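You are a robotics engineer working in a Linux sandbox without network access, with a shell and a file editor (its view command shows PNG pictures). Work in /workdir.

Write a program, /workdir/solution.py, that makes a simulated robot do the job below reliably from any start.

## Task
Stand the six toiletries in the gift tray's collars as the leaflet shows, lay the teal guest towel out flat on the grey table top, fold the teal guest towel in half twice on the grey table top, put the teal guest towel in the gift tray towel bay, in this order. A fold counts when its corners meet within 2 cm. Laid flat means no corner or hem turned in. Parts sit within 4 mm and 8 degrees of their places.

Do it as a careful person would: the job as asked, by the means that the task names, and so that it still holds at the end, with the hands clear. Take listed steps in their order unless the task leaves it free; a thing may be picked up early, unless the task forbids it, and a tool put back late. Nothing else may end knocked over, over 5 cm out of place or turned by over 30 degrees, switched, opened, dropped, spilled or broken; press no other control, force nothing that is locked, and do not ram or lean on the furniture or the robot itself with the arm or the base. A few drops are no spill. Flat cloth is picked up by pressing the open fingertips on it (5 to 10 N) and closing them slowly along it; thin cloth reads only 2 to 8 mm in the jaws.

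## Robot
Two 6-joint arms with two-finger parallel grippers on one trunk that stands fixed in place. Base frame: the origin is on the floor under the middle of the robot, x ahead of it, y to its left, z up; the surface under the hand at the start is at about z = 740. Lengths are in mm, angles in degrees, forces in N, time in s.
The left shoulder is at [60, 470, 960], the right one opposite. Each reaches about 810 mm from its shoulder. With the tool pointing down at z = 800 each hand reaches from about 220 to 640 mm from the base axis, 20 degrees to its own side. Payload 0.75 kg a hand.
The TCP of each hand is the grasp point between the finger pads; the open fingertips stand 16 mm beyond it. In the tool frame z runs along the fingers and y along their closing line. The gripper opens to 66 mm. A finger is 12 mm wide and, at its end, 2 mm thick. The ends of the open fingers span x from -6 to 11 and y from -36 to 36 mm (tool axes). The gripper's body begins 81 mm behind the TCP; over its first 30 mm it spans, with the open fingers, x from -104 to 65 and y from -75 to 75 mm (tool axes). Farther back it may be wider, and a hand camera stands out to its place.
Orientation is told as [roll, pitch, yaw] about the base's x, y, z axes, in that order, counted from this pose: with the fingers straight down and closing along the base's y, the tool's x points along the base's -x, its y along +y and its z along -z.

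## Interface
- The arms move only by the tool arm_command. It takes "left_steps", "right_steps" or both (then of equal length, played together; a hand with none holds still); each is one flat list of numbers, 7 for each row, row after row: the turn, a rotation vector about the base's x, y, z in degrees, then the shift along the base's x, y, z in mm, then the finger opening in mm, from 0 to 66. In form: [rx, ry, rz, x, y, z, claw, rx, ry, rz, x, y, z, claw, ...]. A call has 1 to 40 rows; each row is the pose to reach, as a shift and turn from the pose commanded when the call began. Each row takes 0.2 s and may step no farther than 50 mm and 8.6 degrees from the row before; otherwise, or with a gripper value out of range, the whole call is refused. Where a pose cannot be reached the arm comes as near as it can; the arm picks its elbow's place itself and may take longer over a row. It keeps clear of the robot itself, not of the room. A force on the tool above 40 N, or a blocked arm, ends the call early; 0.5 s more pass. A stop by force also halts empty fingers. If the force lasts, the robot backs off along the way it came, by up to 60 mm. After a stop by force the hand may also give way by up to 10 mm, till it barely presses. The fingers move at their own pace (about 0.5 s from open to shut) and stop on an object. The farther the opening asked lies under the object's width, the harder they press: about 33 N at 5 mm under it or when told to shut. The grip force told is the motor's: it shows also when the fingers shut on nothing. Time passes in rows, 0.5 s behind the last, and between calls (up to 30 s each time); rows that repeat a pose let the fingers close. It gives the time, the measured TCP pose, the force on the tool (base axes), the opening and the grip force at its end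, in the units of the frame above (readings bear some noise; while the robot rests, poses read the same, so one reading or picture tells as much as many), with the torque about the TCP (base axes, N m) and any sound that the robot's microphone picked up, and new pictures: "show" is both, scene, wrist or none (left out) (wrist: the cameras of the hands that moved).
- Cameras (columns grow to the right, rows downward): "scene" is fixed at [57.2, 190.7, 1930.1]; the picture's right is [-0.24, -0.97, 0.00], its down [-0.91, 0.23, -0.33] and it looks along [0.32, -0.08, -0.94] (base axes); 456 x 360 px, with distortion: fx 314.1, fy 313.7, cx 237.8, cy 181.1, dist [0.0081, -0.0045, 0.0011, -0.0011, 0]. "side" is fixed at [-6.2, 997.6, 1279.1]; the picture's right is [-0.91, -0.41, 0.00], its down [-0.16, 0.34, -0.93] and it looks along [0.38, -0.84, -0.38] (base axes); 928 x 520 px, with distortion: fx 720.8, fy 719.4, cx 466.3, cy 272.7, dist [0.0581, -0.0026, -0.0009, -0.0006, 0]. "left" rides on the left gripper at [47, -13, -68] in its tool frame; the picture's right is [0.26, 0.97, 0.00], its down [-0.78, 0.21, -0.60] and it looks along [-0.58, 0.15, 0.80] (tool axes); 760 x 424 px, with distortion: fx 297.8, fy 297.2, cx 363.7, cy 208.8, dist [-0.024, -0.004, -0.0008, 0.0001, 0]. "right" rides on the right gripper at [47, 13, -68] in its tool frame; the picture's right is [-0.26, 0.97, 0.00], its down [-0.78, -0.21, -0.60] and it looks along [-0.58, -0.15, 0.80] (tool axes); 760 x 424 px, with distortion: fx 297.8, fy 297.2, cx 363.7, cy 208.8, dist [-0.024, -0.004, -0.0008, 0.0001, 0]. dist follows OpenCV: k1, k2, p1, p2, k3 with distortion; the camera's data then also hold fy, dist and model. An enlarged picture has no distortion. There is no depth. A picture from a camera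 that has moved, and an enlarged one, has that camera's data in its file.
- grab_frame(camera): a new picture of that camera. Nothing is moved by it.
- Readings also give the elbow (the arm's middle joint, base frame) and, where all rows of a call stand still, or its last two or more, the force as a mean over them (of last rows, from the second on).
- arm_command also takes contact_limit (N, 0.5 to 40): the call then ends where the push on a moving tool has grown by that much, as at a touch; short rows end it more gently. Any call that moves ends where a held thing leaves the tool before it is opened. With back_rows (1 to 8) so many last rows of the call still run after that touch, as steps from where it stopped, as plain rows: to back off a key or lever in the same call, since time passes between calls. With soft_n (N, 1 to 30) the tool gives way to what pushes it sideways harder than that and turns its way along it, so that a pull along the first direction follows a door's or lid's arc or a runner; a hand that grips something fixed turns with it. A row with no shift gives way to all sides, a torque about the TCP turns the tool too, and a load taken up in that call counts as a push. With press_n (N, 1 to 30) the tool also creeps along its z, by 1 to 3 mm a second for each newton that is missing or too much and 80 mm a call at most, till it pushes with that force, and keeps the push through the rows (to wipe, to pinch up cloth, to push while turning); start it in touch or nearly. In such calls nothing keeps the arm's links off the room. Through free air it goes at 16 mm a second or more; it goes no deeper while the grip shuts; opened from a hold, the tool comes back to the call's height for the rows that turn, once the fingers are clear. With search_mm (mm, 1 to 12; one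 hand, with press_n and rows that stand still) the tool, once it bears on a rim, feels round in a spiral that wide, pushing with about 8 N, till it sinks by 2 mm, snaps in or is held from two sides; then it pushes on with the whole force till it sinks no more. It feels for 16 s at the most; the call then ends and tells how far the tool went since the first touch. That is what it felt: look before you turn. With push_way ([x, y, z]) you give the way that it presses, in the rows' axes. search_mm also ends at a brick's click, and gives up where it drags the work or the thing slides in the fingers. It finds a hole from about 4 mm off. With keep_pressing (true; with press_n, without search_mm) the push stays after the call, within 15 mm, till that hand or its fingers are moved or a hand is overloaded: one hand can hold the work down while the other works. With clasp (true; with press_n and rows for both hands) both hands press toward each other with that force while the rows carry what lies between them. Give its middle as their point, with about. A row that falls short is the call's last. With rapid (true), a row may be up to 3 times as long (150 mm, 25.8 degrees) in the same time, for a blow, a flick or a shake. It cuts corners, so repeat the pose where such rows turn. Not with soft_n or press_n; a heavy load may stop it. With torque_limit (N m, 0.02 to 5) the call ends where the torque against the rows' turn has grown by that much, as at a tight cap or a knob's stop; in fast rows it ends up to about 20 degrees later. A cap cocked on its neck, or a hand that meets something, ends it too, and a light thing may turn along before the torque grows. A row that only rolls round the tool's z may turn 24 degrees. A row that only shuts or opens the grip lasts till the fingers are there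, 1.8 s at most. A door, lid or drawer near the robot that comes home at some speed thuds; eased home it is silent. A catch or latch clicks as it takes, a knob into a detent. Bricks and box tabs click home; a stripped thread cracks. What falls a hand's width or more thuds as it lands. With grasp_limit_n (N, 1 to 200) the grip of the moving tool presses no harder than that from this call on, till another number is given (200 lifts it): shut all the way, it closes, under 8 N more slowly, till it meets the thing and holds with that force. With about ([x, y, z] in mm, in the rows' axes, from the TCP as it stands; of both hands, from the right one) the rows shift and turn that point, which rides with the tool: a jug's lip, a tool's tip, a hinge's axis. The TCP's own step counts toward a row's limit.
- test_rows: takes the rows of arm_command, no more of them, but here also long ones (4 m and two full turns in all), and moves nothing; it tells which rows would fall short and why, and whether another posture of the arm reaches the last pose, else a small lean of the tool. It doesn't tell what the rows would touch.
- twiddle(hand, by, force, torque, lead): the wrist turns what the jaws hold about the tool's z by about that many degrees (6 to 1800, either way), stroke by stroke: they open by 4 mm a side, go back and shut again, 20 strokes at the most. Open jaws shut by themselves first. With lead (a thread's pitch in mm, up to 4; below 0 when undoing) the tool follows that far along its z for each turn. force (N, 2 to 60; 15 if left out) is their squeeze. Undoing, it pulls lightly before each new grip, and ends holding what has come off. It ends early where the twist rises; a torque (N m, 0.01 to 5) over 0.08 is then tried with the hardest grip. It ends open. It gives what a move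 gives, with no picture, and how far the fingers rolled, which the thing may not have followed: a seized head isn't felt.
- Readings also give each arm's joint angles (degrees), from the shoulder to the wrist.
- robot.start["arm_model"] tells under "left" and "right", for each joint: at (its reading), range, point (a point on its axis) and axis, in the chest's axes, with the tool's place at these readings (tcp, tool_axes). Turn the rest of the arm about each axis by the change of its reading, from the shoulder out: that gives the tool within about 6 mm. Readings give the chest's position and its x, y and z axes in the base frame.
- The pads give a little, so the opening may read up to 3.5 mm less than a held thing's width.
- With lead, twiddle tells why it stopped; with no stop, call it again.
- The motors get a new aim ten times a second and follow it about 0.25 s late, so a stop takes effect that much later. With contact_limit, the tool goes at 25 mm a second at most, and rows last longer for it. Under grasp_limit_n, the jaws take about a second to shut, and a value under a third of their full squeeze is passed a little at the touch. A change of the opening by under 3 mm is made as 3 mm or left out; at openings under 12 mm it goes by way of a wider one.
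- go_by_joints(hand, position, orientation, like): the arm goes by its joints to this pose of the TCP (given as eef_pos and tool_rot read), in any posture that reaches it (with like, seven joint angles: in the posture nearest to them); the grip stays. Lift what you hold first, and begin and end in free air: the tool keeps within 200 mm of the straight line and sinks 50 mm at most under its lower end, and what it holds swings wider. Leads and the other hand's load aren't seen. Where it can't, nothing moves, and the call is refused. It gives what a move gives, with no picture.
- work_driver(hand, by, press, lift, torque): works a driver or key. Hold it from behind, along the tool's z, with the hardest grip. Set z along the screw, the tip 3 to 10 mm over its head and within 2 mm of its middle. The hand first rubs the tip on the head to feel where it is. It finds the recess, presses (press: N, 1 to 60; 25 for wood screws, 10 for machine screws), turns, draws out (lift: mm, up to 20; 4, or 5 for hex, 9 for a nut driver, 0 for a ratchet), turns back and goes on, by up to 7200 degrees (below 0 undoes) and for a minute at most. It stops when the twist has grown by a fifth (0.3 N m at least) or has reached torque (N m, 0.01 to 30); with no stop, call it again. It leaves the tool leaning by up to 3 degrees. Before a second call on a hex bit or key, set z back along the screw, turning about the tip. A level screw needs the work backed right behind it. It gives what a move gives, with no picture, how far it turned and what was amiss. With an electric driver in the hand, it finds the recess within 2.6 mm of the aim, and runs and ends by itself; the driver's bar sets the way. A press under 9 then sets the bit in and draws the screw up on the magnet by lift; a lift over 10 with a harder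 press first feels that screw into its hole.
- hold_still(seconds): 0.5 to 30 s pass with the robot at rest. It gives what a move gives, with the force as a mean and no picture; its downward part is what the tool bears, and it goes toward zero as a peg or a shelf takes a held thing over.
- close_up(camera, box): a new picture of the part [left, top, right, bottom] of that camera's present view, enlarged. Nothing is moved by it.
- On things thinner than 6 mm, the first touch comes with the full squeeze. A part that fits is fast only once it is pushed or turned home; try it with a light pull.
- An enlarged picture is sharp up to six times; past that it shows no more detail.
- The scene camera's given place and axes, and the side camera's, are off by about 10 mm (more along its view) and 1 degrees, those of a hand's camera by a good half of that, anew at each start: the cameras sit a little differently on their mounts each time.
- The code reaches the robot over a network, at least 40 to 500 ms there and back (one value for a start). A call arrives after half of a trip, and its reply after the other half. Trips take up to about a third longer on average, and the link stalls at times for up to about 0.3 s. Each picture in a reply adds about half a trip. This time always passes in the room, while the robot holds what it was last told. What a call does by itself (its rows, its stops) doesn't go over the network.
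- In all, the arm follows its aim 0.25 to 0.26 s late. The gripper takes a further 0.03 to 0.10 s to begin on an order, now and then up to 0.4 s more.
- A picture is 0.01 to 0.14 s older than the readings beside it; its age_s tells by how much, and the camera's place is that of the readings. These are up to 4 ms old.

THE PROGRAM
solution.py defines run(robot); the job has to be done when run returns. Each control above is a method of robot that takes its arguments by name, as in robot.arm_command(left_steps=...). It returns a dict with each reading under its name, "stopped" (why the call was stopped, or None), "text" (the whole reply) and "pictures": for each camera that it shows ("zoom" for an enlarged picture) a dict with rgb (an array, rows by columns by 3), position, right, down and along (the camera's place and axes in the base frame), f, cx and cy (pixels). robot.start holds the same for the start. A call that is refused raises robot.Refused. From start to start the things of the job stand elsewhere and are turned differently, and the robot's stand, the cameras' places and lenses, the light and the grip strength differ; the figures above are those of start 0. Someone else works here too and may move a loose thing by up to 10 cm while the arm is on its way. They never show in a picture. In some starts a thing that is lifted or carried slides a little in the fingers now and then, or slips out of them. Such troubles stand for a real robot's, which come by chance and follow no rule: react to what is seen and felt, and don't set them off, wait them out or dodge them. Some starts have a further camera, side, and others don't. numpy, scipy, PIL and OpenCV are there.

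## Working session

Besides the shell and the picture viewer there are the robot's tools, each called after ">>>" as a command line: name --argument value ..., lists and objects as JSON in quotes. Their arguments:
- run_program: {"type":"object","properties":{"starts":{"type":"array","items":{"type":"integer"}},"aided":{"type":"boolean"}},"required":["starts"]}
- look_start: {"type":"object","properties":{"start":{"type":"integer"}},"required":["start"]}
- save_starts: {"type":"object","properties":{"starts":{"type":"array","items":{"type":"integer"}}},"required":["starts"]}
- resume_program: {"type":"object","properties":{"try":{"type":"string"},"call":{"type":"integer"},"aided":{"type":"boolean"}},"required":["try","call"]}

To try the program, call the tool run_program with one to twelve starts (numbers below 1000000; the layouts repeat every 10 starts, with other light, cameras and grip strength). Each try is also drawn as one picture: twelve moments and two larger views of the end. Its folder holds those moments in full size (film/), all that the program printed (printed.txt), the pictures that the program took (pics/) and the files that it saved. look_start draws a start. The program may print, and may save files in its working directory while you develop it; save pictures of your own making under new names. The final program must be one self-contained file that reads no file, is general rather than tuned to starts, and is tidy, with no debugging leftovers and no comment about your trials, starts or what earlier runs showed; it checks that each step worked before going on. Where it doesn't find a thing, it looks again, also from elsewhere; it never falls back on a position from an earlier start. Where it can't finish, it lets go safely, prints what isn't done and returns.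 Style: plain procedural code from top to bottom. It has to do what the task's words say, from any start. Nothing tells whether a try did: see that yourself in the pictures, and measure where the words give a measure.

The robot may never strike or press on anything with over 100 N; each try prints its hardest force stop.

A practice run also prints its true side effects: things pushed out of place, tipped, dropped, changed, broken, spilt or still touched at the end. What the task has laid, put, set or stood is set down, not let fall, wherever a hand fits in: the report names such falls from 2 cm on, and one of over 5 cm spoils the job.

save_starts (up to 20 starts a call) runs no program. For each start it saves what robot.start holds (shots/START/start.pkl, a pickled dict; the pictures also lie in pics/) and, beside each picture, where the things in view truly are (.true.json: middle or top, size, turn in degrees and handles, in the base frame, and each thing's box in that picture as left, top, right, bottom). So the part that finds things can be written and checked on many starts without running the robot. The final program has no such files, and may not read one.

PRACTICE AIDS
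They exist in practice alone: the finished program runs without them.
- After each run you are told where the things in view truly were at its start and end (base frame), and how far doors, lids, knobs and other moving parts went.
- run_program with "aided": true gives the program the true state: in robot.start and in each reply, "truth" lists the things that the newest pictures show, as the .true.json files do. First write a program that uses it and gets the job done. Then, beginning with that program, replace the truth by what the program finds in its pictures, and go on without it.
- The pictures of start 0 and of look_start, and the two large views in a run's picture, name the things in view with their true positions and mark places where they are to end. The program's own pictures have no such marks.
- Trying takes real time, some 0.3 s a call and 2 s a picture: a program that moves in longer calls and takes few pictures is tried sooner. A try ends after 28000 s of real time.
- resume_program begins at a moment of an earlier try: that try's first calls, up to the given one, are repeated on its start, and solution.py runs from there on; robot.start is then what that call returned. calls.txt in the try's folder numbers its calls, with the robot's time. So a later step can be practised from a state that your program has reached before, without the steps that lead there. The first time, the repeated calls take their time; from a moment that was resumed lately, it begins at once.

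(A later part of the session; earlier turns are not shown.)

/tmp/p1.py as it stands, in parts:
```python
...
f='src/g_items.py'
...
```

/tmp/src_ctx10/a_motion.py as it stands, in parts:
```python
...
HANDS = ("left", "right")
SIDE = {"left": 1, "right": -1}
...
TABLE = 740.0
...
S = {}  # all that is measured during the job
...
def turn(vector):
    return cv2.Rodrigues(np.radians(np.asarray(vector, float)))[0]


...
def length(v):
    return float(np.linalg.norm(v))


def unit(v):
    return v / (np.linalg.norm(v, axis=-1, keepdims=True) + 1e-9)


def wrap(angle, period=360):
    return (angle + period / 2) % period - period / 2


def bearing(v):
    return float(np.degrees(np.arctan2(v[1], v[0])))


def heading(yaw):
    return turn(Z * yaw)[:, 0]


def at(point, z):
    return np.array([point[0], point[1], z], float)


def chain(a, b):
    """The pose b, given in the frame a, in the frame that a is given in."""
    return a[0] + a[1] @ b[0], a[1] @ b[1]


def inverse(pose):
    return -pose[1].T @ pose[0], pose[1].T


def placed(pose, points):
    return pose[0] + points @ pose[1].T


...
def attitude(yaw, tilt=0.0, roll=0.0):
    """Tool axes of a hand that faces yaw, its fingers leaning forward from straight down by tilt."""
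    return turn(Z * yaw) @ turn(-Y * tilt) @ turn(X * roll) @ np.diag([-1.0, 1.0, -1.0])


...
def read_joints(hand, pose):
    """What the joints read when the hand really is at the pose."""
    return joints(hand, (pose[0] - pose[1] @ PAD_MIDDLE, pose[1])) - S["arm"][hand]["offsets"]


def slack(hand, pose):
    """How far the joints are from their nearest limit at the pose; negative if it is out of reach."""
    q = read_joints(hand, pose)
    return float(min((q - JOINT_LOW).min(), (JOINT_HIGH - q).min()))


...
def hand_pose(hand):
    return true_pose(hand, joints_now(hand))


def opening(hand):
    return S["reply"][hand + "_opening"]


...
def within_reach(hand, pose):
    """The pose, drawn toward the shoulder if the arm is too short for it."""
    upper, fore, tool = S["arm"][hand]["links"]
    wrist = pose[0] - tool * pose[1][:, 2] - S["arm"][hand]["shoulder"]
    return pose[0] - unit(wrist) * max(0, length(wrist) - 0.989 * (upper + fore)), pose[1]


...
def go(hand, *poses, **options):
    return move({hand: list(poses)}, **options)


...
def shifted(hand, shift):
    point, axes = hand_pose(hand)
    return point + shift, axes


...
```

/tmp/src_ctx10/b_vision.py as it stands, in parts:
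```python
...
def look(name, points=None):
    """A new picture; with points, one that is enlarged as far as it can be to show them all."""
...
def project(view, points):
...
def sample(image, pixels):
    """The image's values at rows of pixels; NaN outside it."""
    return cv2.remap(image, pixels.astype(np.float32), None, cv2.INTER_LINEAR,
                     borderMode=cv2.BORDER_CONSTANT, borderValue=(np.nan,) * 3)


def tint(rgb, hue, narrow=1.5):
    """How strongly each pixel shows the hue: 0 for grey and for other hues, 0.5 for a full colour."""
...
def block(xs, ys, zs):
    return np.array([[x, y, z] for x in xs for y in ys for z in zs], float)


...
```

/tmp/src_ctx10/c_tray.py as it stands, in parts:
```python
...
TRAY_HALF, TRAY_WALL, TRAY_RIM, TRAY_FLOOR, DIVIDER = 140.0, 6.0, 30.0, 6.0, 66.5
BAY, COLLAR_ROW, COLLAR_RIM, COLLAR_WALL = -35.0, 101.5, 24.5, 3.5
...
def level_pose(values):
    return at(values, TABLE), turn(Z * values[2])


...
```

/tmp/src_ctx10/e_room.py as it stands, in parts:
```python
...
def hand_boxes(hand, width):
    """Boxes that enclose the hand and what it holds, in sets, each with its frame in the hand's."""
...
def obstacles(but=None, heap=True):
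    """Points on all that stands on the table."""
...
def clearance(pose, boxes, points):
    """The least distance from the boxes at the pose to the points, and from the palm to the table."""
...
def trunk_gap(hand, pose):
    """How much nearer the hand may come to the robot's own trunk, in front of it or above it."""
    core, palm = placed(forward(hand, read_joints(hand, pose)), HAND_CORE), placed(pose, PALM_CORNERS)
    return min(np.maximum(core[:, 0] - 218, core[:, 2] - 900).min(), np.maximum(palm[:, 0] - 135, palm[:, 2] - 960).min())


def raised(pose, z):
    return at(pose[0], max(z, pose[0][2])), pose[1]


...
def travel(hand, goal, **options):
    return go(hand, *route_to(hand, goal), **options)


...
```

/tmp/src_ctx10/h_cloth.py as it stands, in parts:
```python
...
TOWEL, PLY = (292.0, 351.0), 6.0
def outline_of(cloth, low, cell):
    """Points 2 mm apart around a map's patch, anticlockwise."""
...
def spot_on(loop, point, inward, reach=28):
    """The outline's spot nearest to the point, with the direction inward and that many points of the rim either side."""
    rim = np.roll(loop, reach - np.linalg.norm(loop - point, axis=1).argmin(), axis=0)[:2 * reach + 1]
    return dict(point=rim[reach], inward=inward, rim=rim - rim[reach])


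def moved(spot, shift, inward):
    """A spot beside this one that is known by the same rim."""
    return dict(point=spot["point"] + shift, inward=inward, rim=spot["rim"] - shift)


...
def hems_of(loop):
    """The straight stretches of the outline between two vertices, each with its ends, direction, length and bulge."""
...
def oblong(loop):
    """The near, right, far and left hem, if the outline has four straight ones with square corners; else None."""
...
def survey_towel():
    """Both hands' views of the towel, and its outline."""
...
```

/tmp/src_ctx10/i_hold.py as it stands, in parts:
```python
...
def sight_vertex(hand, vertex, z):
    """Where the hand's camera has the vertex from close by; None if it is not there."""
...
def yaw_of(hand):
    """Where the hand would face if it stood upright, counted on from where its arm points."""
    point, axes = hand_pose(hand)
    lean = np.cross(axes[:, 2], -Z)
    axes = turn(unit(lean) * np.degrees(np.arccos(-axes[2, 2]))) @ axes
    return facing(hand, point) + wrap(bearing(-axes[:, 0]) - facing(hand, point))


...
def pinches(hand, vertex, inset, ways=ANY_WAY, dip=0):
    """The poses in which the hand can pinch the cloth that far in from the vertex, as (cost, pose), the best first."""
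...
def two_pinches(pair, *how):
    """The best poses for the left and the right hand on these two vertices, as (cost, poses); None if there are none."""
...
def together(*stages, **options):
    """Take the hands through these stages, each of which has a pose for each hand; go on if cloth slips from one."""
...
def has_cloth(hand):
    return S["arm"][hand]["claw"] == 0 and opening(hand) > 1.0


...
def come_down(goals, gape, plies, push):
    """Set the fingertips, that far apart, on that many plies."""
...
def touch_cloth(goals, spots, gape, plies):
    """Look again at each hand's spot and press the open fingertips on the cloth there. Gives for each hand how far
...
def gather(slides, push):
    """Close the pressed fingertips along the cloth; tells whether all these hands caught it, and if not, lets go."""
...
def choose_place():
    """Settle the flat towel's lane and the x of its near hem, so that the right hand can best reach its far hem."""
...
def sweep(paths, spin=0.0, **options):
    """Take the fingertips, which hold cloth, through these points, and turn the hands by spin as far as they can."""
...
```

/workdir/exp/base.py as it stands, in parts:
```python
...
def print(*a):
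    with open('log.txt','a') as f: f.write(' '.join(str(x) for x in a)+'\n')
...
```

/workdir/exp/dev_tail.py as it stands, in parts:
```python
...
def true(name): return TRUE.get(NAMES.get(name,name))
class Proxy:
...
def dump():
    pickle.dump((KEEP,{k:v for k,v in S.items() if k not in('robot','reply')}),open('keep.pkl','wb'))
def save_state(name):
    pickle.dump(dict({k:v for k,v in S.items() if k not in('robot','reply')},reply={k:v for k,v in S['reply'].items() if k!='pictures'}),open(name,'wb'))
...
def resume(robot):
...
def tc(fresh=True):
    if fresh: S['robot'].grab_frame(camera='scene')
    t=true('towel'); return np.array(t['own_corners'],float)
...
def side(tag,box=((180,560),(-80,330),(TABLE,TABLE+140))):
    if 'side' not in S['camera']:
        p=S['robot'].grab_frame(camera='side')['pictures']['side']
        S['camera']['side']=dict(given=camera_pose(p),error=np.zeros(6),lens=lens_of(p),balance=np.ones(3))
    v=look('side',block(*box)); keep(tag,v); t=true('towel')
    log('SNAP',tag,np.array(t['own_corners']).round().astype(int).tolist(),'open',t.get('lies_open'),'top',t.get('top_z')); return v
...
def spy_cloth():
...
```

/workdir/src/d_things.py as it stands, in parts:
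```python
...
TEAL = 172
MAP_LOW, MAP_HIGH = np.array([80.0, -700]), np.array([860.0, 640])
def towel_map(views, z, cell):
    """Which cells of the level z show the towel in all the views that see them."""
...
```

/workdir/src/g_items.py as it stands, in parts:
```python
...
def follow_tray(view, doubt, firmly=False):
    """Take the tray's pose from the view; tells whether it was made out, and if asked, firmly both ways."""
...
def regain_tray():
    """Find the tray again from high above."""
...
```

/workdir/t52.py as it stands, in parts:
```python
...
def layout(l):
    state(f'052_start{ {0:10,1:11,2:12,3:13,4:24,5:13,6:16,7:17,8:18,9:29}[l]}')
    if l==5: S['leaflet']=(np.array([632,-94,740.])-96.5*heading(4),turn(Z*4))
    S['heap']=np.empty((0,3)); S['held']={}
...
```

```bash
cd /workdir; cp -r src /tmp/src_ctx11; grep -n "^def " src/d_things.py src/f_survey.py src/g_items.py; grep -n "def follow_tray" -A42 src/g_items.py src/f_survey.py | cut -d- -f3- | head -70; grep -n "def towel_map" -A24 src/*.py | cut -d- -f3-; tail -75 src/g_items.py
```

```text
src/d_things.py:9:def on_page(spots):
src/d_things.py:15:def leaflet_points():
src/d_things.py:21:def search_leaflet(views):
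src/d_things.py:43:def lathed(*profile):
src/d_things.py:61:def item_points(name):
src/d_things.py:66:def colour_of(view, name, narrow):
src/d_things.py:70:def middle_of(name, pose):
src/d_things.py:74:def inside(view, points, corners, margin):
src/d_things.py:81:def item_edges(view, name, colour, light, pose):
src/d_things.py:97:def fit_item(view, name, guess, doubt, spread, hidden=False):
src/d_things.py:105:def glimpses(view, name):
src/d_things.py:133:def resting_poses(name, place):
src/d_things.py:144:def recognise(view, name, place, pixels):
src/d_things.py:166:def band_down(view, pose):
src/d_things.py:178:def markings(view, scale):
src/d_things.py:186:def face_of(view, name, pose):
src/d_things.py:207:def track_face(view, name, guess, face, hand_at):
src/d_things.py:227:def standing(pose):
src/d_things.py:237:def towel_map(views, z, cell):
src/f_survey.py:5:def find_tray():
src/f_survey.py:22:def viewpoints(hand, count):
src/f_survey.py:43:def agree_on_tray(views):
src/f_survey.py:56:def learn_the_rig():
src/f_survey.py:81:def overview(hand, number=0, points=None):
src/f_survey.py:91:def note_heap(views):
src/f_survey.py:100:def note_items(views, names):
src/f_survey.py:117:def take_stock():
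src/f_survey.py:132:def read_leaflet():
src/g_items.py:9:def span(name, pose, axes):
src/g_items.py:14:def gape(name, pose, axes):
src/g_items.py:18:def hover(name, pose, hand_at):
src/g_items.py:25:def reach_cost(hand, name, pose, hand_at, points):
src/g_items.py:39:def by_towel(name, pose):
src/g_items.py:43:def grasps(hand, name, pose):
src/g_items.py:68:def around(name, pose, margin):
src/g_items.py:73:def hidden_by_items(view, but):
src/g_items.py:83:def examine(hand, name):
src/g_items.py:100:def feel_grip(hand, view):
src/g_items.py:111:def still_holding(hand):
src/g_items.py:123:def upright(pose):
src/g_items.py:127:def squared(name, grip):
src/g_items.py:135:def approach(hand, name):
src/g_items.py:156:def pick(hand, name):
src/g_items.py:185:def let_go(hand):
src/g_items.py:194:def carry(hand, item_goal):
src/g_items.py:200:def free_spots(name, radius):
src/g_items.py:211:def set_down(hand):
src/g_items.py:244:def collar_pose(name, height=0.0):
src/g_items.py:249:def firm(firmness):
src/g_items.py:254:def follow_tray(view, doubt, firmly=False):
src/g_items.py:270:def regain_tray():
src/g_items.py:286:def sight_collar(hand):
src/g_items.py:306:def lower_into_collar(hand, aside):
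src/g_items.py:327:def insert(hand):
src/g_items.py:354:def seated(view, name):
src/g_items.py:364:def check_collars(names):
src/g_items.py:386:def search_item(name):
src/g_items.py:397:def pack(name):
src/g_items.py:254:def follow_tray(view, doubt, firmly=False):
    """Take the tray's pose from the view; tells whether it was made out, and if asked, firmly both ways."""
    hidden = hidden_by_items(view, None) | grown(tint(view["rgb"], TEAL, 2.0) > 0.06, 3)
    best = fit_tray(view, S["tray"], 0, hidden)
    for shift in (0 * Y, 6 * Y, -6 * Y, 14 * Y, -14 * Y):
        if best[1] < 0.88:
            other = fit_tray(view, chain(S["tray"], (shift, np.eye(3))), doubt, hidden)
            best = other if other[1] > best[1] + 0.04 and (firm(other[2]) or not shift.any()) else best
    pose, share, firmness = best
    if share < 0.58 or (firmly and not firm(firmness)):
        return False
    S["tray"] = pose
    S["item"].update({name: collar_pose(name) for name in S["packed"]})
    return True


def regain_tray():
    """Find the tray again from high above."""
    for yaw, aside in ((30, 0), (-20, 110), (70, -110), (10, -110), (50, 110)):
        axes = attitude(yaw, -5)
        travel("right", pose_to_see("right", S["tray"][0] + aside * axes[:, 1], axes, 440), pace=30)
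        if "right" in S["held"] and not still_holding("right"):
            return
        view, last = look("right"), S["tray"]
        for guess in (last, search_tray(view) or last):
            S["tray"] = guess[0], turn(Z * wrap(bearing(guess[1][:, 0]) - bearing(last[1][:, 0]), 90)) @ last[1]
            if follow_tray(view, 30, firmly=True):
                return
        S["tray"] = last
    raise GiveUp("the gift tray is no longer to be seen")


def sight_collar(hand):
    """Hold the item beside its collar and measure the tray; gives the view, or None if the item was lost."""
    name = S["held"][hand][0]
    for _ in range(3):
        for aside, firmly in (((20, -30, 0), True), ((35, -75, 0), True), ((-5, -50, 0), True), ((-45, -60, 20), True),
                              ((-30, 0, 0), False)):
            point, axes = collar_pose(name, 48)
            pose = point + S["tray"][1] @ aside, axes
            if clearance(chain(pose, inverse(S["held"][hand][1])), hand_boxes(hand, opening(hand)), obstacles()) > 3:
                if not carry(hand, pose):
                    return None
src/d_things.py:237:def towel_map(views, z, cell):
    """Which cells of the level z show the towel in all the views that see them."""
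    layers = []
    for view in views:
        teal = tint(view["rgb"], TEAL, 2.0)
        blind = behind_fingers(view) if view["name"] in HANDS else (view["rgb"].max(-1) < 75) & (teal < 0.03)
        layers.append(from_above(view, np.where(blind, np.nan, teal), MAP_LOW, MAP_HIGH, z, cell))
    cloth = np.nan_to_num(np.fmin.reduce(layers)) > 0.035
    count, labels, stats, _ = cv2.connectedComponentsWithStats(cloth.astype(np.uint8))
    return labels == 1 + stats[1:, cv2.CC_STAT_AREA].argmax() if count > 1 else cloth
            return
        S["misses"].append(name)
    set_down(hand)


def seated(view, name):
    """Whether the view shows the item standing in its collar."""
    place = collar_pose(name)
    collar = placed(place, np.r_[ITEMS[name]["body"] * [1.4, 1.4, 0], ITEMS[name]["body"] * [1.4, 1.4, 0] + 19 * Z])
    hidden = hull_mask(view, collar) | hull_mask(view, placed(S["tray"], block((DIVIDER + 4,), (-140, 140), (0, 31))))
    pose, share = fit_item(view, name, place, 3, [1.5, 1.5, 2, 2, 2, 2], hidden)
    top = Z * ITEMS[name]["size"][2]
    return share > 0.4 and length(placed(pose, top) - placed(place, top)) < 5


def check_collars(names):
    """Look at the row of collars from over the towel bay, and note which of these items stand in theirs."""
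    doubtful = list(names)
    for yaw, distance in ((15, 210), (-15, 240), (35, 190)):
        middle = np.mean([collar_pose(name, 30)[0] for name in doubtful], axis=0)
        axes = attitude(bearing(S["tray"][1][:, 0]) + yaw, 5)
        travel("right", raised(pose_to_see("right", middle, axes, distance), TABLE + 120), pace=30)
        view = look("right")
        if not follow_tray(view, 8):
            regain_tray()
            continue
        doubtful = [name for name in doubtful if not seated(look("right", around(name, collar_pose(name), 15)), name)]
        if not doubtful:
            break
    for name in names:
        if name in S["packed"]:
            S["packed"].remove(name)
        if name not in doubtful:
            S["packed"].append(name)
            S["item"][name] = collar_pose(name)


def search_item(name):
    """Look for a lost item from ever new standpoints."""
    first = 2 * len(S["ruled out"])
    for number in range(first, first + 10):
        park(HANDS[1 - number % 2])
        note_items([overview(HANDS[number % 2], number // 2)], [name])
        if name in S["item"]:
            return
    raise GiveUp("the %s is nowhere to be seen" % name)


def pack(name):
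    """Bring one toiletry into its collar, by way of the table's middle if the right hand cannot reach it."""
    for _ in range(12):
        if name not in S["item"]:
            search_item(name)
        pose = S["item"][name]
        costs = {hand: min([entry[0] for entry in grasps(hand, name, pose)] + [np.inf]) for hand in HANDS}
        hand = "right" if costs["right"] < min(costs["left"] + 5, np.inf) else "left"
        if costs[hand] == np.inf:
            S["ruled out"].append((name, middle_of(name, S["item"].pop(name))))
            continue
        if hand == "left":
            park("right")
        else:
            view = overview("left")
            note_items([view], [other for other in ITEMS if other not in S["packed"] and other != name])
        if not pick(hand, name):
            continue
        if hand == "left" or not standing(S["item"][name]) or opening(hand) > 46:
            set_down(hand)
            continue
        insert(hand)
        if name in S["item"] and length(S["item"][name][0] - collar_pose(name)[0]) < 15:
            check_collars([name])
            if name in S["packed"]:
                return
    raise GiveUp("the %s could not be stood in its collar" % name)
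```

```bash
cd /workdir; cp src/k_fold.py exp/old_fold.py; cat > src/k_fold.py <<'E'


# ---------------------------------------------------------------- draping cloth that hangs by its crease

ALONG = block((0, 180), (0,), np.arange(-35, 43, 7))  # pinches whose fingers close along a hem
SQUARE_ON = block((-90, 90), (0,), (0, -10, 10))  # pinches whose fingers close across it
LEANS = (68, 60, 52, 44, 36, 28)


def drape_path(pose, source, target, lean, reach):
    """The poses in which a hand lifts cloth that reaches that far down from its crease in the frame source, draws
    it down along the x of the frame target till the crease lies at that frame's point, and then backs off."""
    point, axes = chain(inverse(source), pose)
    spin, low = wrap(bearing(target[1][:, 0]) - bearing(source[1][:, 0])), 75 * heading(lean)[1] - 97 * heading(lean)[0]
    low, high = max(low + 16, 18), reach + 35

    def stage(middle, share):
        return chain((middle, turn(Z * spin * share) @ source[1]), (point, turn(Y * lean * share) @ axes))

    lifted, start = raised(source, target[0][2] + high)[0], placed(target, np.array([-reach - 14, 0, high]))
    course = (-reach - 14, reach + 18), (-reach / 2 - 20, (reach + low) / 2 + 18), (-25, low + 18), (0, low), (18, low + 22)
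    return ([stage(lifted + share * (start - lifted), share) for share in np.linspace(0, 1, 5)]
            + [stage(placed(target, np.array([x, 0, z])), 1) for x, z in course])


def can_follow(hand, path, points):
    """Whether the arm can take the hand through these poses, clear of everything."""
    return (all(slack(hand, pose) > 3 and trunk_gap(hand, pose) > 0 for pose in path[::-1])
            and np.abs(np.diff([read_joints(hand, pose) for pose in path], axis=0)).max() < 75
            and all(clearance(pose, hand_boxes(None, 30), points) > 10 for pose in path[::-1]))


def plan_drape(poses, targets, reach):
    """For hands at these poses, the paths to the one of the (cost, frame) targets where they can lean the most;
    the more they lean, the less the plies slide on each other. None if there are none."""
    points, best = obstacles(heap=False), (np.inf, None)
    middle = np.mean([point for point, _ in poses.values()], axis=0)
    line = np.cross(Z, poses["left"][0] - poses["right"][0]) if len(poses) > 1 else next(iter(poses.values()))[1][:, 1]
    for cost, target in sorted(targets, key=lambda entry: entry[0]):
        for yaw in (bearing(line), bearing(-line)):
            spin, paths = abs(wrap(yaw - bearing(target[1][:, 0]))), {}
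            total = cost + spin / 45 if len(poses) == 1 or spin < 60 else np.inf
            for hand, pose in poses.items():
                for lean in (lean for lean in LEANS if total + LEANS[0] - lean < best[0] and hand not in paths):
                    path = drape_path(pose, (middle, turn(Z * yaw)), target, lean, reach)
                    if can_follow(hand, path, points):
                        paths[hand], total = path, total + LEANS[0] - lean
                total = total if hand in paths else np.inf
            best = min(best, (total, (target, paths)), key=lambda entry: entry[0])
    return best[1]


def free_places(yaws, xs, ys, reach, half_width):
    """The frames, of these, at which cloth of that size can be drawn down on the bare table."""
    points = obstacles(heap=False)
    points, corners = points[points[:, 2] < TABLE + 45], block((-reach - 8, 10), (-half_width, half_width), (0,))
    frames = [level_pose(values) for values in block(xs, ys, yaws)]
    return [frame for frame in frames if placed(frame, corners)[:, 0].min() > S["table edge"] + 5
            and not (np.abs(placed(inverse(frame), points)[:, :2] + [reach / 2 + 8, 0]) < [reach / 2 + 32, half_width + 15]).all(1).any()]


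def drape(target, paths, reach):
    """Follow the paths, and let the crease go with the lower finger at rest; tells whether the hands kept it till then."""
    stages = [dict(zip(paths, poses)) for poses in zip(*paths.values())]
    together(*stages[:5], pace=20, rest=5)
    if not all(has_cloth(hand) for hand in paths):
        return False
    note('hangs')
    together(*stages[5:-1], pace=16)
    kept = all(has_cloth(hand) for hand in paths)
    note('laid')
    ups = {hand: path[-1][1][:, 1] * np.sign(path[-1][1][2, 1]) for hand, path in paths.items()}
    together(*({hand: shifted(hand, 3.7 * row * up) for hand, up in ups.items()} for row in range(1, 5)), widen=8)
    together(stages[-1], {hand: raised(pose, TABLE + 110) for hand, pose in stages[-1].items()}, pace=14)
    S["towel"] = at(placed(target, -reach / 2 * X), TABLE)
    note('free')
    return kept


# ---------------------------------------------------------------- folding

def midway(loop, hem):
    """The spot in the middle of a hem, known by that hem and both its corners."""
    point = (hem["ends"][0]["point"] + hem["ends"][1]["point"]) / 2
    spot = spot_on(loop, point, hem["inward"], int(hem["length"] / 4) + 20)
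    return moved(spot, ((point - spot["point"]) @ hem["along"]) * hem["along"], hem["inward"])


def lopsided(hand, plies):
    """How much more of the cloth trails on one side of the raised pinch than on the other."""
    view, (tip, axes) = look(hand), hand_pose(hand)
    ways = np.arange(-220, 221, 2.0)
    points = at(tip, TABLE + PLY * plies) + np.outer(ways, unit(axes[:, 1] * [1, 1, 0]))
    cloth = ways[sample(tint(view["rgb"], TEAL, 2.0), project(view, points[None]))[0] > 0.035]
    return (cloth.min(initial=0) + cloth.max(initial=0)) * unit(axes[:, 1] * [1, 1, 0])


def take_crease(poses, ends, gape, plies):
    """Look closely at each hand's two ends of the cloth, and pinch it up midway between them; tells whether it was caught."""
    goals, push = dict(poses), 4 + 3 * plies
    for hand in HANDS:
        S["arm"][hand]["claw"] = gape
        if hand not in poses:
            park(hand)
    for i in (0, 1):
        views = {hand: (point + 0.6 * axes[:, 1] * (axes[:, 1] @ (ends[hand][i]["point"] - point)) + 38 * Z, axes)
                 for hand, (point, axes) in poses.items()}
        if i:
            together(views, pace=30)
        for hand in poses:
            if not i:
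                travel(hand, within_reach(hand, views[hand]), pace=42)
            seen = sight_vertex(hand, ends[hand][i], TABLE + PLY * (plies - 0.3))
            if seen is None:
                return False
            goals[hand] = goals[hand][0] + (seen - ends[hand][i]["point"]) / 2 + 1.5 * (plies - 1) * Z, goals[hand][1]
    together({hand: raised(goal, TABLE + 40) for hand, goal in goals.items()}, pace=30)
    come_down(goals, gape, plies, push)
    log('   goals',[(h[0],poses[h][0][:2].round(1).tolist(),g[0].round(1).tolist(),hand_pose(h)[0].round(1).tolist()) for h,g in goals.items()])
    note('down')
    return gather({hand: 0 * X for hand in poses}, push)


def fold(poses, ends, gape, plies, targets, reach):
    """Lift the cloth by the line midway between its ends, so that the halves hang together, and draw it down at
    one of the targets. Gives that target, or None."""
    if not take_crease(poses, ends, gape, plies):
        return None
    poses = {hand: hand_pose(hand) for hand in poses}
    if len(poses) > 1:
        taut = 3 * unit(poses["left"][0] - poses["right"][0])
        poses = {hand: (point + SIDE[hand] * taut, axes) for hand, (point, axes) in poses.items()}
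    note('pinched')
    together({hand: (point + 45 * Z, axes) for hand, (point, axes) in poses.items()}, pace=12)
    note('tent'); log('   lopsided',[(h[0],lopsided(h,plies)) for h in poses])
    plan = plan_drape(poses, targets, reach)
    log('   plan',plan and (plan[0][0],bearing(plan[0][1][:,0]),[round(np.degrees(np.arcsin(abs(p[-1][1][2,1])))) for p in plan[1].values()]))
    return plan[0] if plan and drape(*plan, reach) else None


def side_hold(loop, hems):
    """The poses in which the hands can pinch the middles of the left and the right hem."""
    found = two_pinches(dict(left=midway(loop, hems[3]), right=midway(loop, hems[1])), 18, ALONG)
    return found and found[1]


def fold_once(loop, hems):
    """Fold the flat towel in half, its long hems on each other."""
    places = free_places((0, 170, 180, 190), np.arange(335, 456, 15), np.arange(35, 141, 15), 138, 178)
    targets = [(abs(wrap(bearing(axes[:, 0]), 180)) / 4 + length(point - [410, 110, TABLE]) / 30, (point, axes)) for point, axes in places]
    return fold(side_hold(loop, hems), dict(left=hems[3]["ends"], right=hems[1]["ends"][::-1]), 40.0, 1, targets, 138)


def scoops(spot):
    """The poses in which the right hand can take the folded towel by this spot on its crease, the best first."""
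    for dip in DIPS:
        options = [(cost + 50 - dip, pose) for cost, pose in pinches("right", spot, BITE[0] - 8, SQUARE_ON, dip)]
        if options and pinches("right", spot, BITE[0] - 30, SQUARE_ON[::3], 17):
            return [(cost, (point, axes)) for cost, (point, axes) in options]
    return []


DIPS = [40, 33]
BITE = [42, 18]


def fold_again(loop, hems):
    """Fold the doubled towel end on end, and lay it with its crease where the right hand can take it."""
    ends, sides = [midway(loop, hem) for hem in hems[1::2]], [midway(loop, hem) for hem in hems[::2]]
    along, middle = unit(ends[1]["point"] - ends[0]["point"]), (sides[0]["point"] + sides[1]["point"]) / 2
    middle += along * (((ends[0]["point"] + ends[1]["point"]) / 2 - middle) @ along)
    park("right")
    options = pinches("left", dict(point=middle, inward=np.cross(along, Z)), 0, ALONG)
    targets = []
    for point, axes in free_places(np.arange(180, 271, 15), np.arange(330, 431, 20), np.arange(20, 181, 20), 155, 80):
        costs = [min([cost for cost, _ in scoops(dict(point=point + shift, inward=-axes[:, 0]))] + [np.inf])
                 for shift in (12 * X + 12 * Y, -8 * X)]
        targets += [(max(costs) / 2, (point, axes))] * bool(max(costs) < np.inf)
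    return options and fold(dict(left=options[0][1]), dict(left=ends), 60.0, 2, targets, 155)


# ---------------------------------------------------------------- into the tray

def scoop(spot):
    """Take all four plies by their crease. The hand rolls while it closes, so that the outer finger stays on the
    table and gets under them. Tells whether they were caught."""
    options = scoops(spot)
    if not options:
        return False
    bite, height = BITE
    axes = options[0][1][1]
    jaws = unit(axes[:, 1] * [1, 1, 0]) * np.sign(axes[:, 1] @ spot["inward"])
    steepest = np.degrees(np.arcsin(abs(axes[2, 1])))

    def rolled(inner, width):
        dip, hinge = min(np.degrees(np.arcsin(height / width)), steepest), np.cross(jaws, Z)
        return inner - turn(hinge * dip) @ jaws * width / 2, turn(hinge * (dip - steepest)) @ axes

    point, start = rolled(spot["point"] + bite * spot["inward"] + height * Z, 62)
    if not touch_cloth(dict(right=(point - 7 * Z, start)), dict(right=spot), 62.0, 4):
        return False
    note('scoop down')
    inner = hand_pose("right")[0] + 31 * start[:, 1] * np.sign(start[:, 1] @ jaws)
    go("right", *(rolled(inner, width) for width in range(58, 25, -4)), widen=-4, press_n=8, push_way=[0, 0, -1])
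    return gather(dict(right=jaws), 8)


def lay_in():
    """Carry the towel that the right hand holds by its crease over the tray, and draw it down in the towel bay."""
    here, ahead = hand_pose("right")[0], bearing(S["tray"][1][:, 0])
    spin = ahead - yaw_of("right")
    sweep(dict(right=[at(here, TABLE + 200)]), pace=18)
    sweep(dict(right=[placed(S["tray"], np.array([BAY - 40, 40, 250]))]), spin, pace=25, rest=3)
    note('over bay')
    if not follow_tray(look("right"), 8):
        regain_tray()
    targets = [(0, chain(S["tray"], (np.array([BAY + aside, way * 80, TRAY_FLOOR]), turn(Z * 90 * way))))
               for way in (-1, 1) for aside in (0, -8)]
    plan = has_cloth("right") and plan_drape(dict(right=hand_pose("right")), targets, 150)
    log('   plan',plan and (plan[0][0],bearing(plan[0][1][:,0]),[round(np.degrees(np.arcsin(abs(p[-1][1][2,1])))) for p in plan[1].values()]))
    return plan and drape(*plan, 150)
E
cat > exp/h2.py <<'E'
def CC(): return tc(False)[S['order']]
def spreads():
    C=tc(False)[:,:2]; d=np.linalg.norm(C[:,None]-C,axis=2); return d
def rel(frame):
    C=placed(inverse(frame),CC())[:,:2]; return [spreads().max().round(1),(C-C.mean(0)).round().astype(int).tolist()]
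PICS=[None]
def note(tag):
    if PICS[0] and re.search(PICS[0],tag): 
        c=hand_pose('right' if tag.startswith(('sc','ov')) or not (has_cloth('left') or S['arm']['left']['claw']<40) else 'left')[0]; side(tag,((c[0]-130,c[0]+150),(c[1]-150,c[1]+150),(TABLE,TABLE+150)))
    else: tc()
    C=CC(); log('   ST',tag,[(h[0],hand_pose(h)[0].round().tolist(),opening(h)) for h in HANDS],C.round().astype(int).tolist(),'top',true('towel')['top_z'])
import re
def crease_of(loop,frame):
    hems=[h for h in hems_of(loop) if h['inward']@frame[1][:,0]<-0.9]
    return hems and midway(loop,hems[0])
def folds(loop,hems):
    C=tc(); S['order']=[np.linalg.norm(C-h['ends'][0]['point'],axis=1).argmin() for h in hems]
    frame=fold_once(loop,hems)
    if not frame: log('RES1 failed'); return
    C=placed(inverse(frame),CC())[:,:2]; s=np.sign(frame[1][0,0]); log('RES1 bottom-top',s*(C[3]-C[0]),s*(C[2]-C[1]))
    loop=survey_towel()[1]; hems=oblong(loop)
    if not hems: log('no oblong'); return
    frame=fold_again(loop,hems)
    if not frame: log('RES2 failed'); return
    log('RES2',*rel(frame))
    loop=survey_towel()[1]; spot=crease_of(loop,frame); S['frame']=frame
    if not spot or not scoop(spot): log('RES3 not scooped'); return
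    note('scooped')
    ok=lay_in(); log('RES3',ok,*rel((S['tray'][0],turn(-90*Z)@S['tray'][1])),placed(inverse(S['tray']),np.array(true('towel')['centre'])))
E
cat > exp/w13.py <<'E'
def body(robot):
    spy_cloth(); PICS[0]='hangs|laid|free|scoop'
    views=[look(h) for h in HANDS]; loop=outline_of(towel_map(views,TABLE+PLY/2,2.0),MAP_LOW,2.0); hems=oblong(loop)
    folds(loop,hems)
def run(robot):
    robot=Proxy(robot); resume(robot)
    try: body(robot)
    except Exception: log(traceback.format_exc()); print('failed')
    log('END',robot.n); dump(); save_state('state.pkl')
E
cat > t53.py <<'E'
exec(open('t52.py').read().split("if __name__")[0])
log=print; note=lambda *a:0
def rect(c,a,b):
    m=np.zeros((400,700),bool); m[int((c[0]-a/2-80)/2):int((c[0]+a/2-80)/2),int((c[1]-b/2+700)/2):int((c[1]+b/2+700)/2)]=True; return outline_of(m,MAP_LOW,2.0)
def fold(poses,ends,gape,plies,targets,reach):
    t=time.time(); plan=plan_drape(poses,targets,reach)
    print('   ',len(targets),plan and (plan[0][0][:2],round(bearing(plan[0][1][:,0])),[round(np.degrees(np.arcsin(abs(p[-1][1][2,1])))) for p in plan[1].values()]),[(round(bearing(-p[1][:,0])),round(np.degrees(np.arccos(-p[1][2,2])))) for p in poses.values()],round(time.time()-t,1)); return plan and plan[0]
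park=lambda h:0
other_hand=lambda h: np.empty((0,3))
for l in range(10):
    layout(l); choose_place(); y,near=S['place']; print(l,y,near); t=time.time()
    loop=rect((near+146,y),292,351); f=fold_once(loop,oblong(loop))
    if not f: continue
    loop=rect(placed(f,-65*X),146,351); f=fold_again(loop,oblong(loop))
    if f: print('    scoop',[(round(c),round(bearing(-p[1][:,0]))) for c,p in scoops(dict(point=f[0],inward=-f[1][:,0]))][:2])
    pose=placed(S["tray"], np.array([BAY - 40, 40, 250])),attitude(bearing(S['tray'][1][:,0]))
    targets = [(0, chain(S["tray"], (np.array([BAY + aside, way * 80, TRAY_FLOOR]), turn(Z * 90 * way)))) for way in (-1, 1) for aside in (0, -8)]
    fold(dict(right=pose),0,0,0,targets,150); print('    t',round(time.time()-t))
E
python3 t53.py
```

```text
0 100.0 230.0
    178 (array([335.,  80.]), 0, [68, 44]) [(-90, 0), (90, 7)] 0.6
    60 (array([350.,  60.]), -135, [44]) [(0, 0)] 0.1
    scoop [(12, -51)]
    4 (array([ 318.07, -492.14]), -91, [36]) [(-1, 0)] 0.1
    t 4
1 145.0 236.9045835560836
    122 (array([440., 140.]), 180, [68, 68]) [(-90, 0), (90, 7)] 0.2
    68 (array([350.,  60.]), -135, [44]) [(0, 0)] 0.2
    scoop [(12, -51)]
    4 (array([ 374.99, -341.77]), -90, [28]) [(0, 0)] 0.1
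    t 5
2 100.0 230.0
    280 (array([440., 110.]), 180, [68, 68]) [(-90, 0), (90, 7)] 0.1
    72 (array([390.,  40.]), -135, [44]) [(0, 7)] 0.2
    scoop [(11, 129), (12, -51)]
    4 (array([ 338.2 , -489.82]), -89, [36]) [(1, 0)] 0.1
    t 4
3 100.0 230.0
    283 (array([440., 110.]), 180, [68, 68]) [(-90, 0), (90, 7)] 0.1
    67 (array([390.,  40.]), -135, [44]) [(0, 7)] 0.2
    scoop [(11, 129), (12, -51)]
    4 (array([ 326.6 , -394.73]), -91, [36]) [(-1, 0)] 0.1
    t 4
4 100.0 212.0
    134 (array([350.,  95.]), 0, [60, 36]) [(-90, 0), (90, 7)] 0.6
    54 (array([390.,  20.]), -150, [44]) [(0, 0)] 0.1
    scoop [(10, 120), (11, 114)]
    4 (array([ 333.67, -333.52]), 90, [36]) [(0, 0)] 0.1
    t 4
5 100.0 212.0
    85 (array([350., 125.]), 0, [60, 28]) [(-90, 0), (90, 7)] 0.6
    31 (array([330.,  80.]), -120, [44]) [(0, 0)] 0.1
    scoop [(13, -36)]
    4 (array([ 326.6 , -394.73]), -91, [36]) [(-1, 0)] 0.1
    t 3
6 115.0 292.3521562744756
    223 (array([455., 110.]), 180, [68, 68]) [(-90, 0), (90, 7)] 0.1
    40 (array([370.,  40.]), -135, [44]) [(0, 7)] 0.1
    scoop [(12, -51)]
    4 (array([ 432.88, -392.74]), -90, [28]) [(0, 0)] 0.1
    t 3
7 100.0 240.5933235969672
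    231 (array([440., 110.]), 180, [68, 60]) [(-90, 0), (90, 7)] 0.3
    67 (array([390.,  40.]), -135, [44]) [(0, 7)] 0.2
    scoop [(11, 129), (12, -51)]
    4 (array([ 379.88, -440.5 ]), -90, [28]) [(0, 0)] 0.1
    t 4
8 100.0 230.0
    210 (array([410.,  95.]), -170, [36, 68]) [(-90, 0), (90, 7)] 0.7
    62 (array([330.,  80.]), -120, [44]) [(0, 0)] 0.2
    scoop [(13, -36)]
    4 (array([ 335.57, -544.66]), -90, [28]) [(0, 0)] 0.1
    t 4
9 100.0 241.80072707945283
    256 (array([440., 110.]), 180, [68, 68]) [(-90, 0), (90, 7)] 0.1
    69 (array([390.,  40.]), -135, [44]) [(0, 7)] 0.2
    scoop [(11, 129), (12, -51)]
    4 (array([ 376.88, -543.22]), -90, [36]) [(0, 0)] 0.1
    t 4
```

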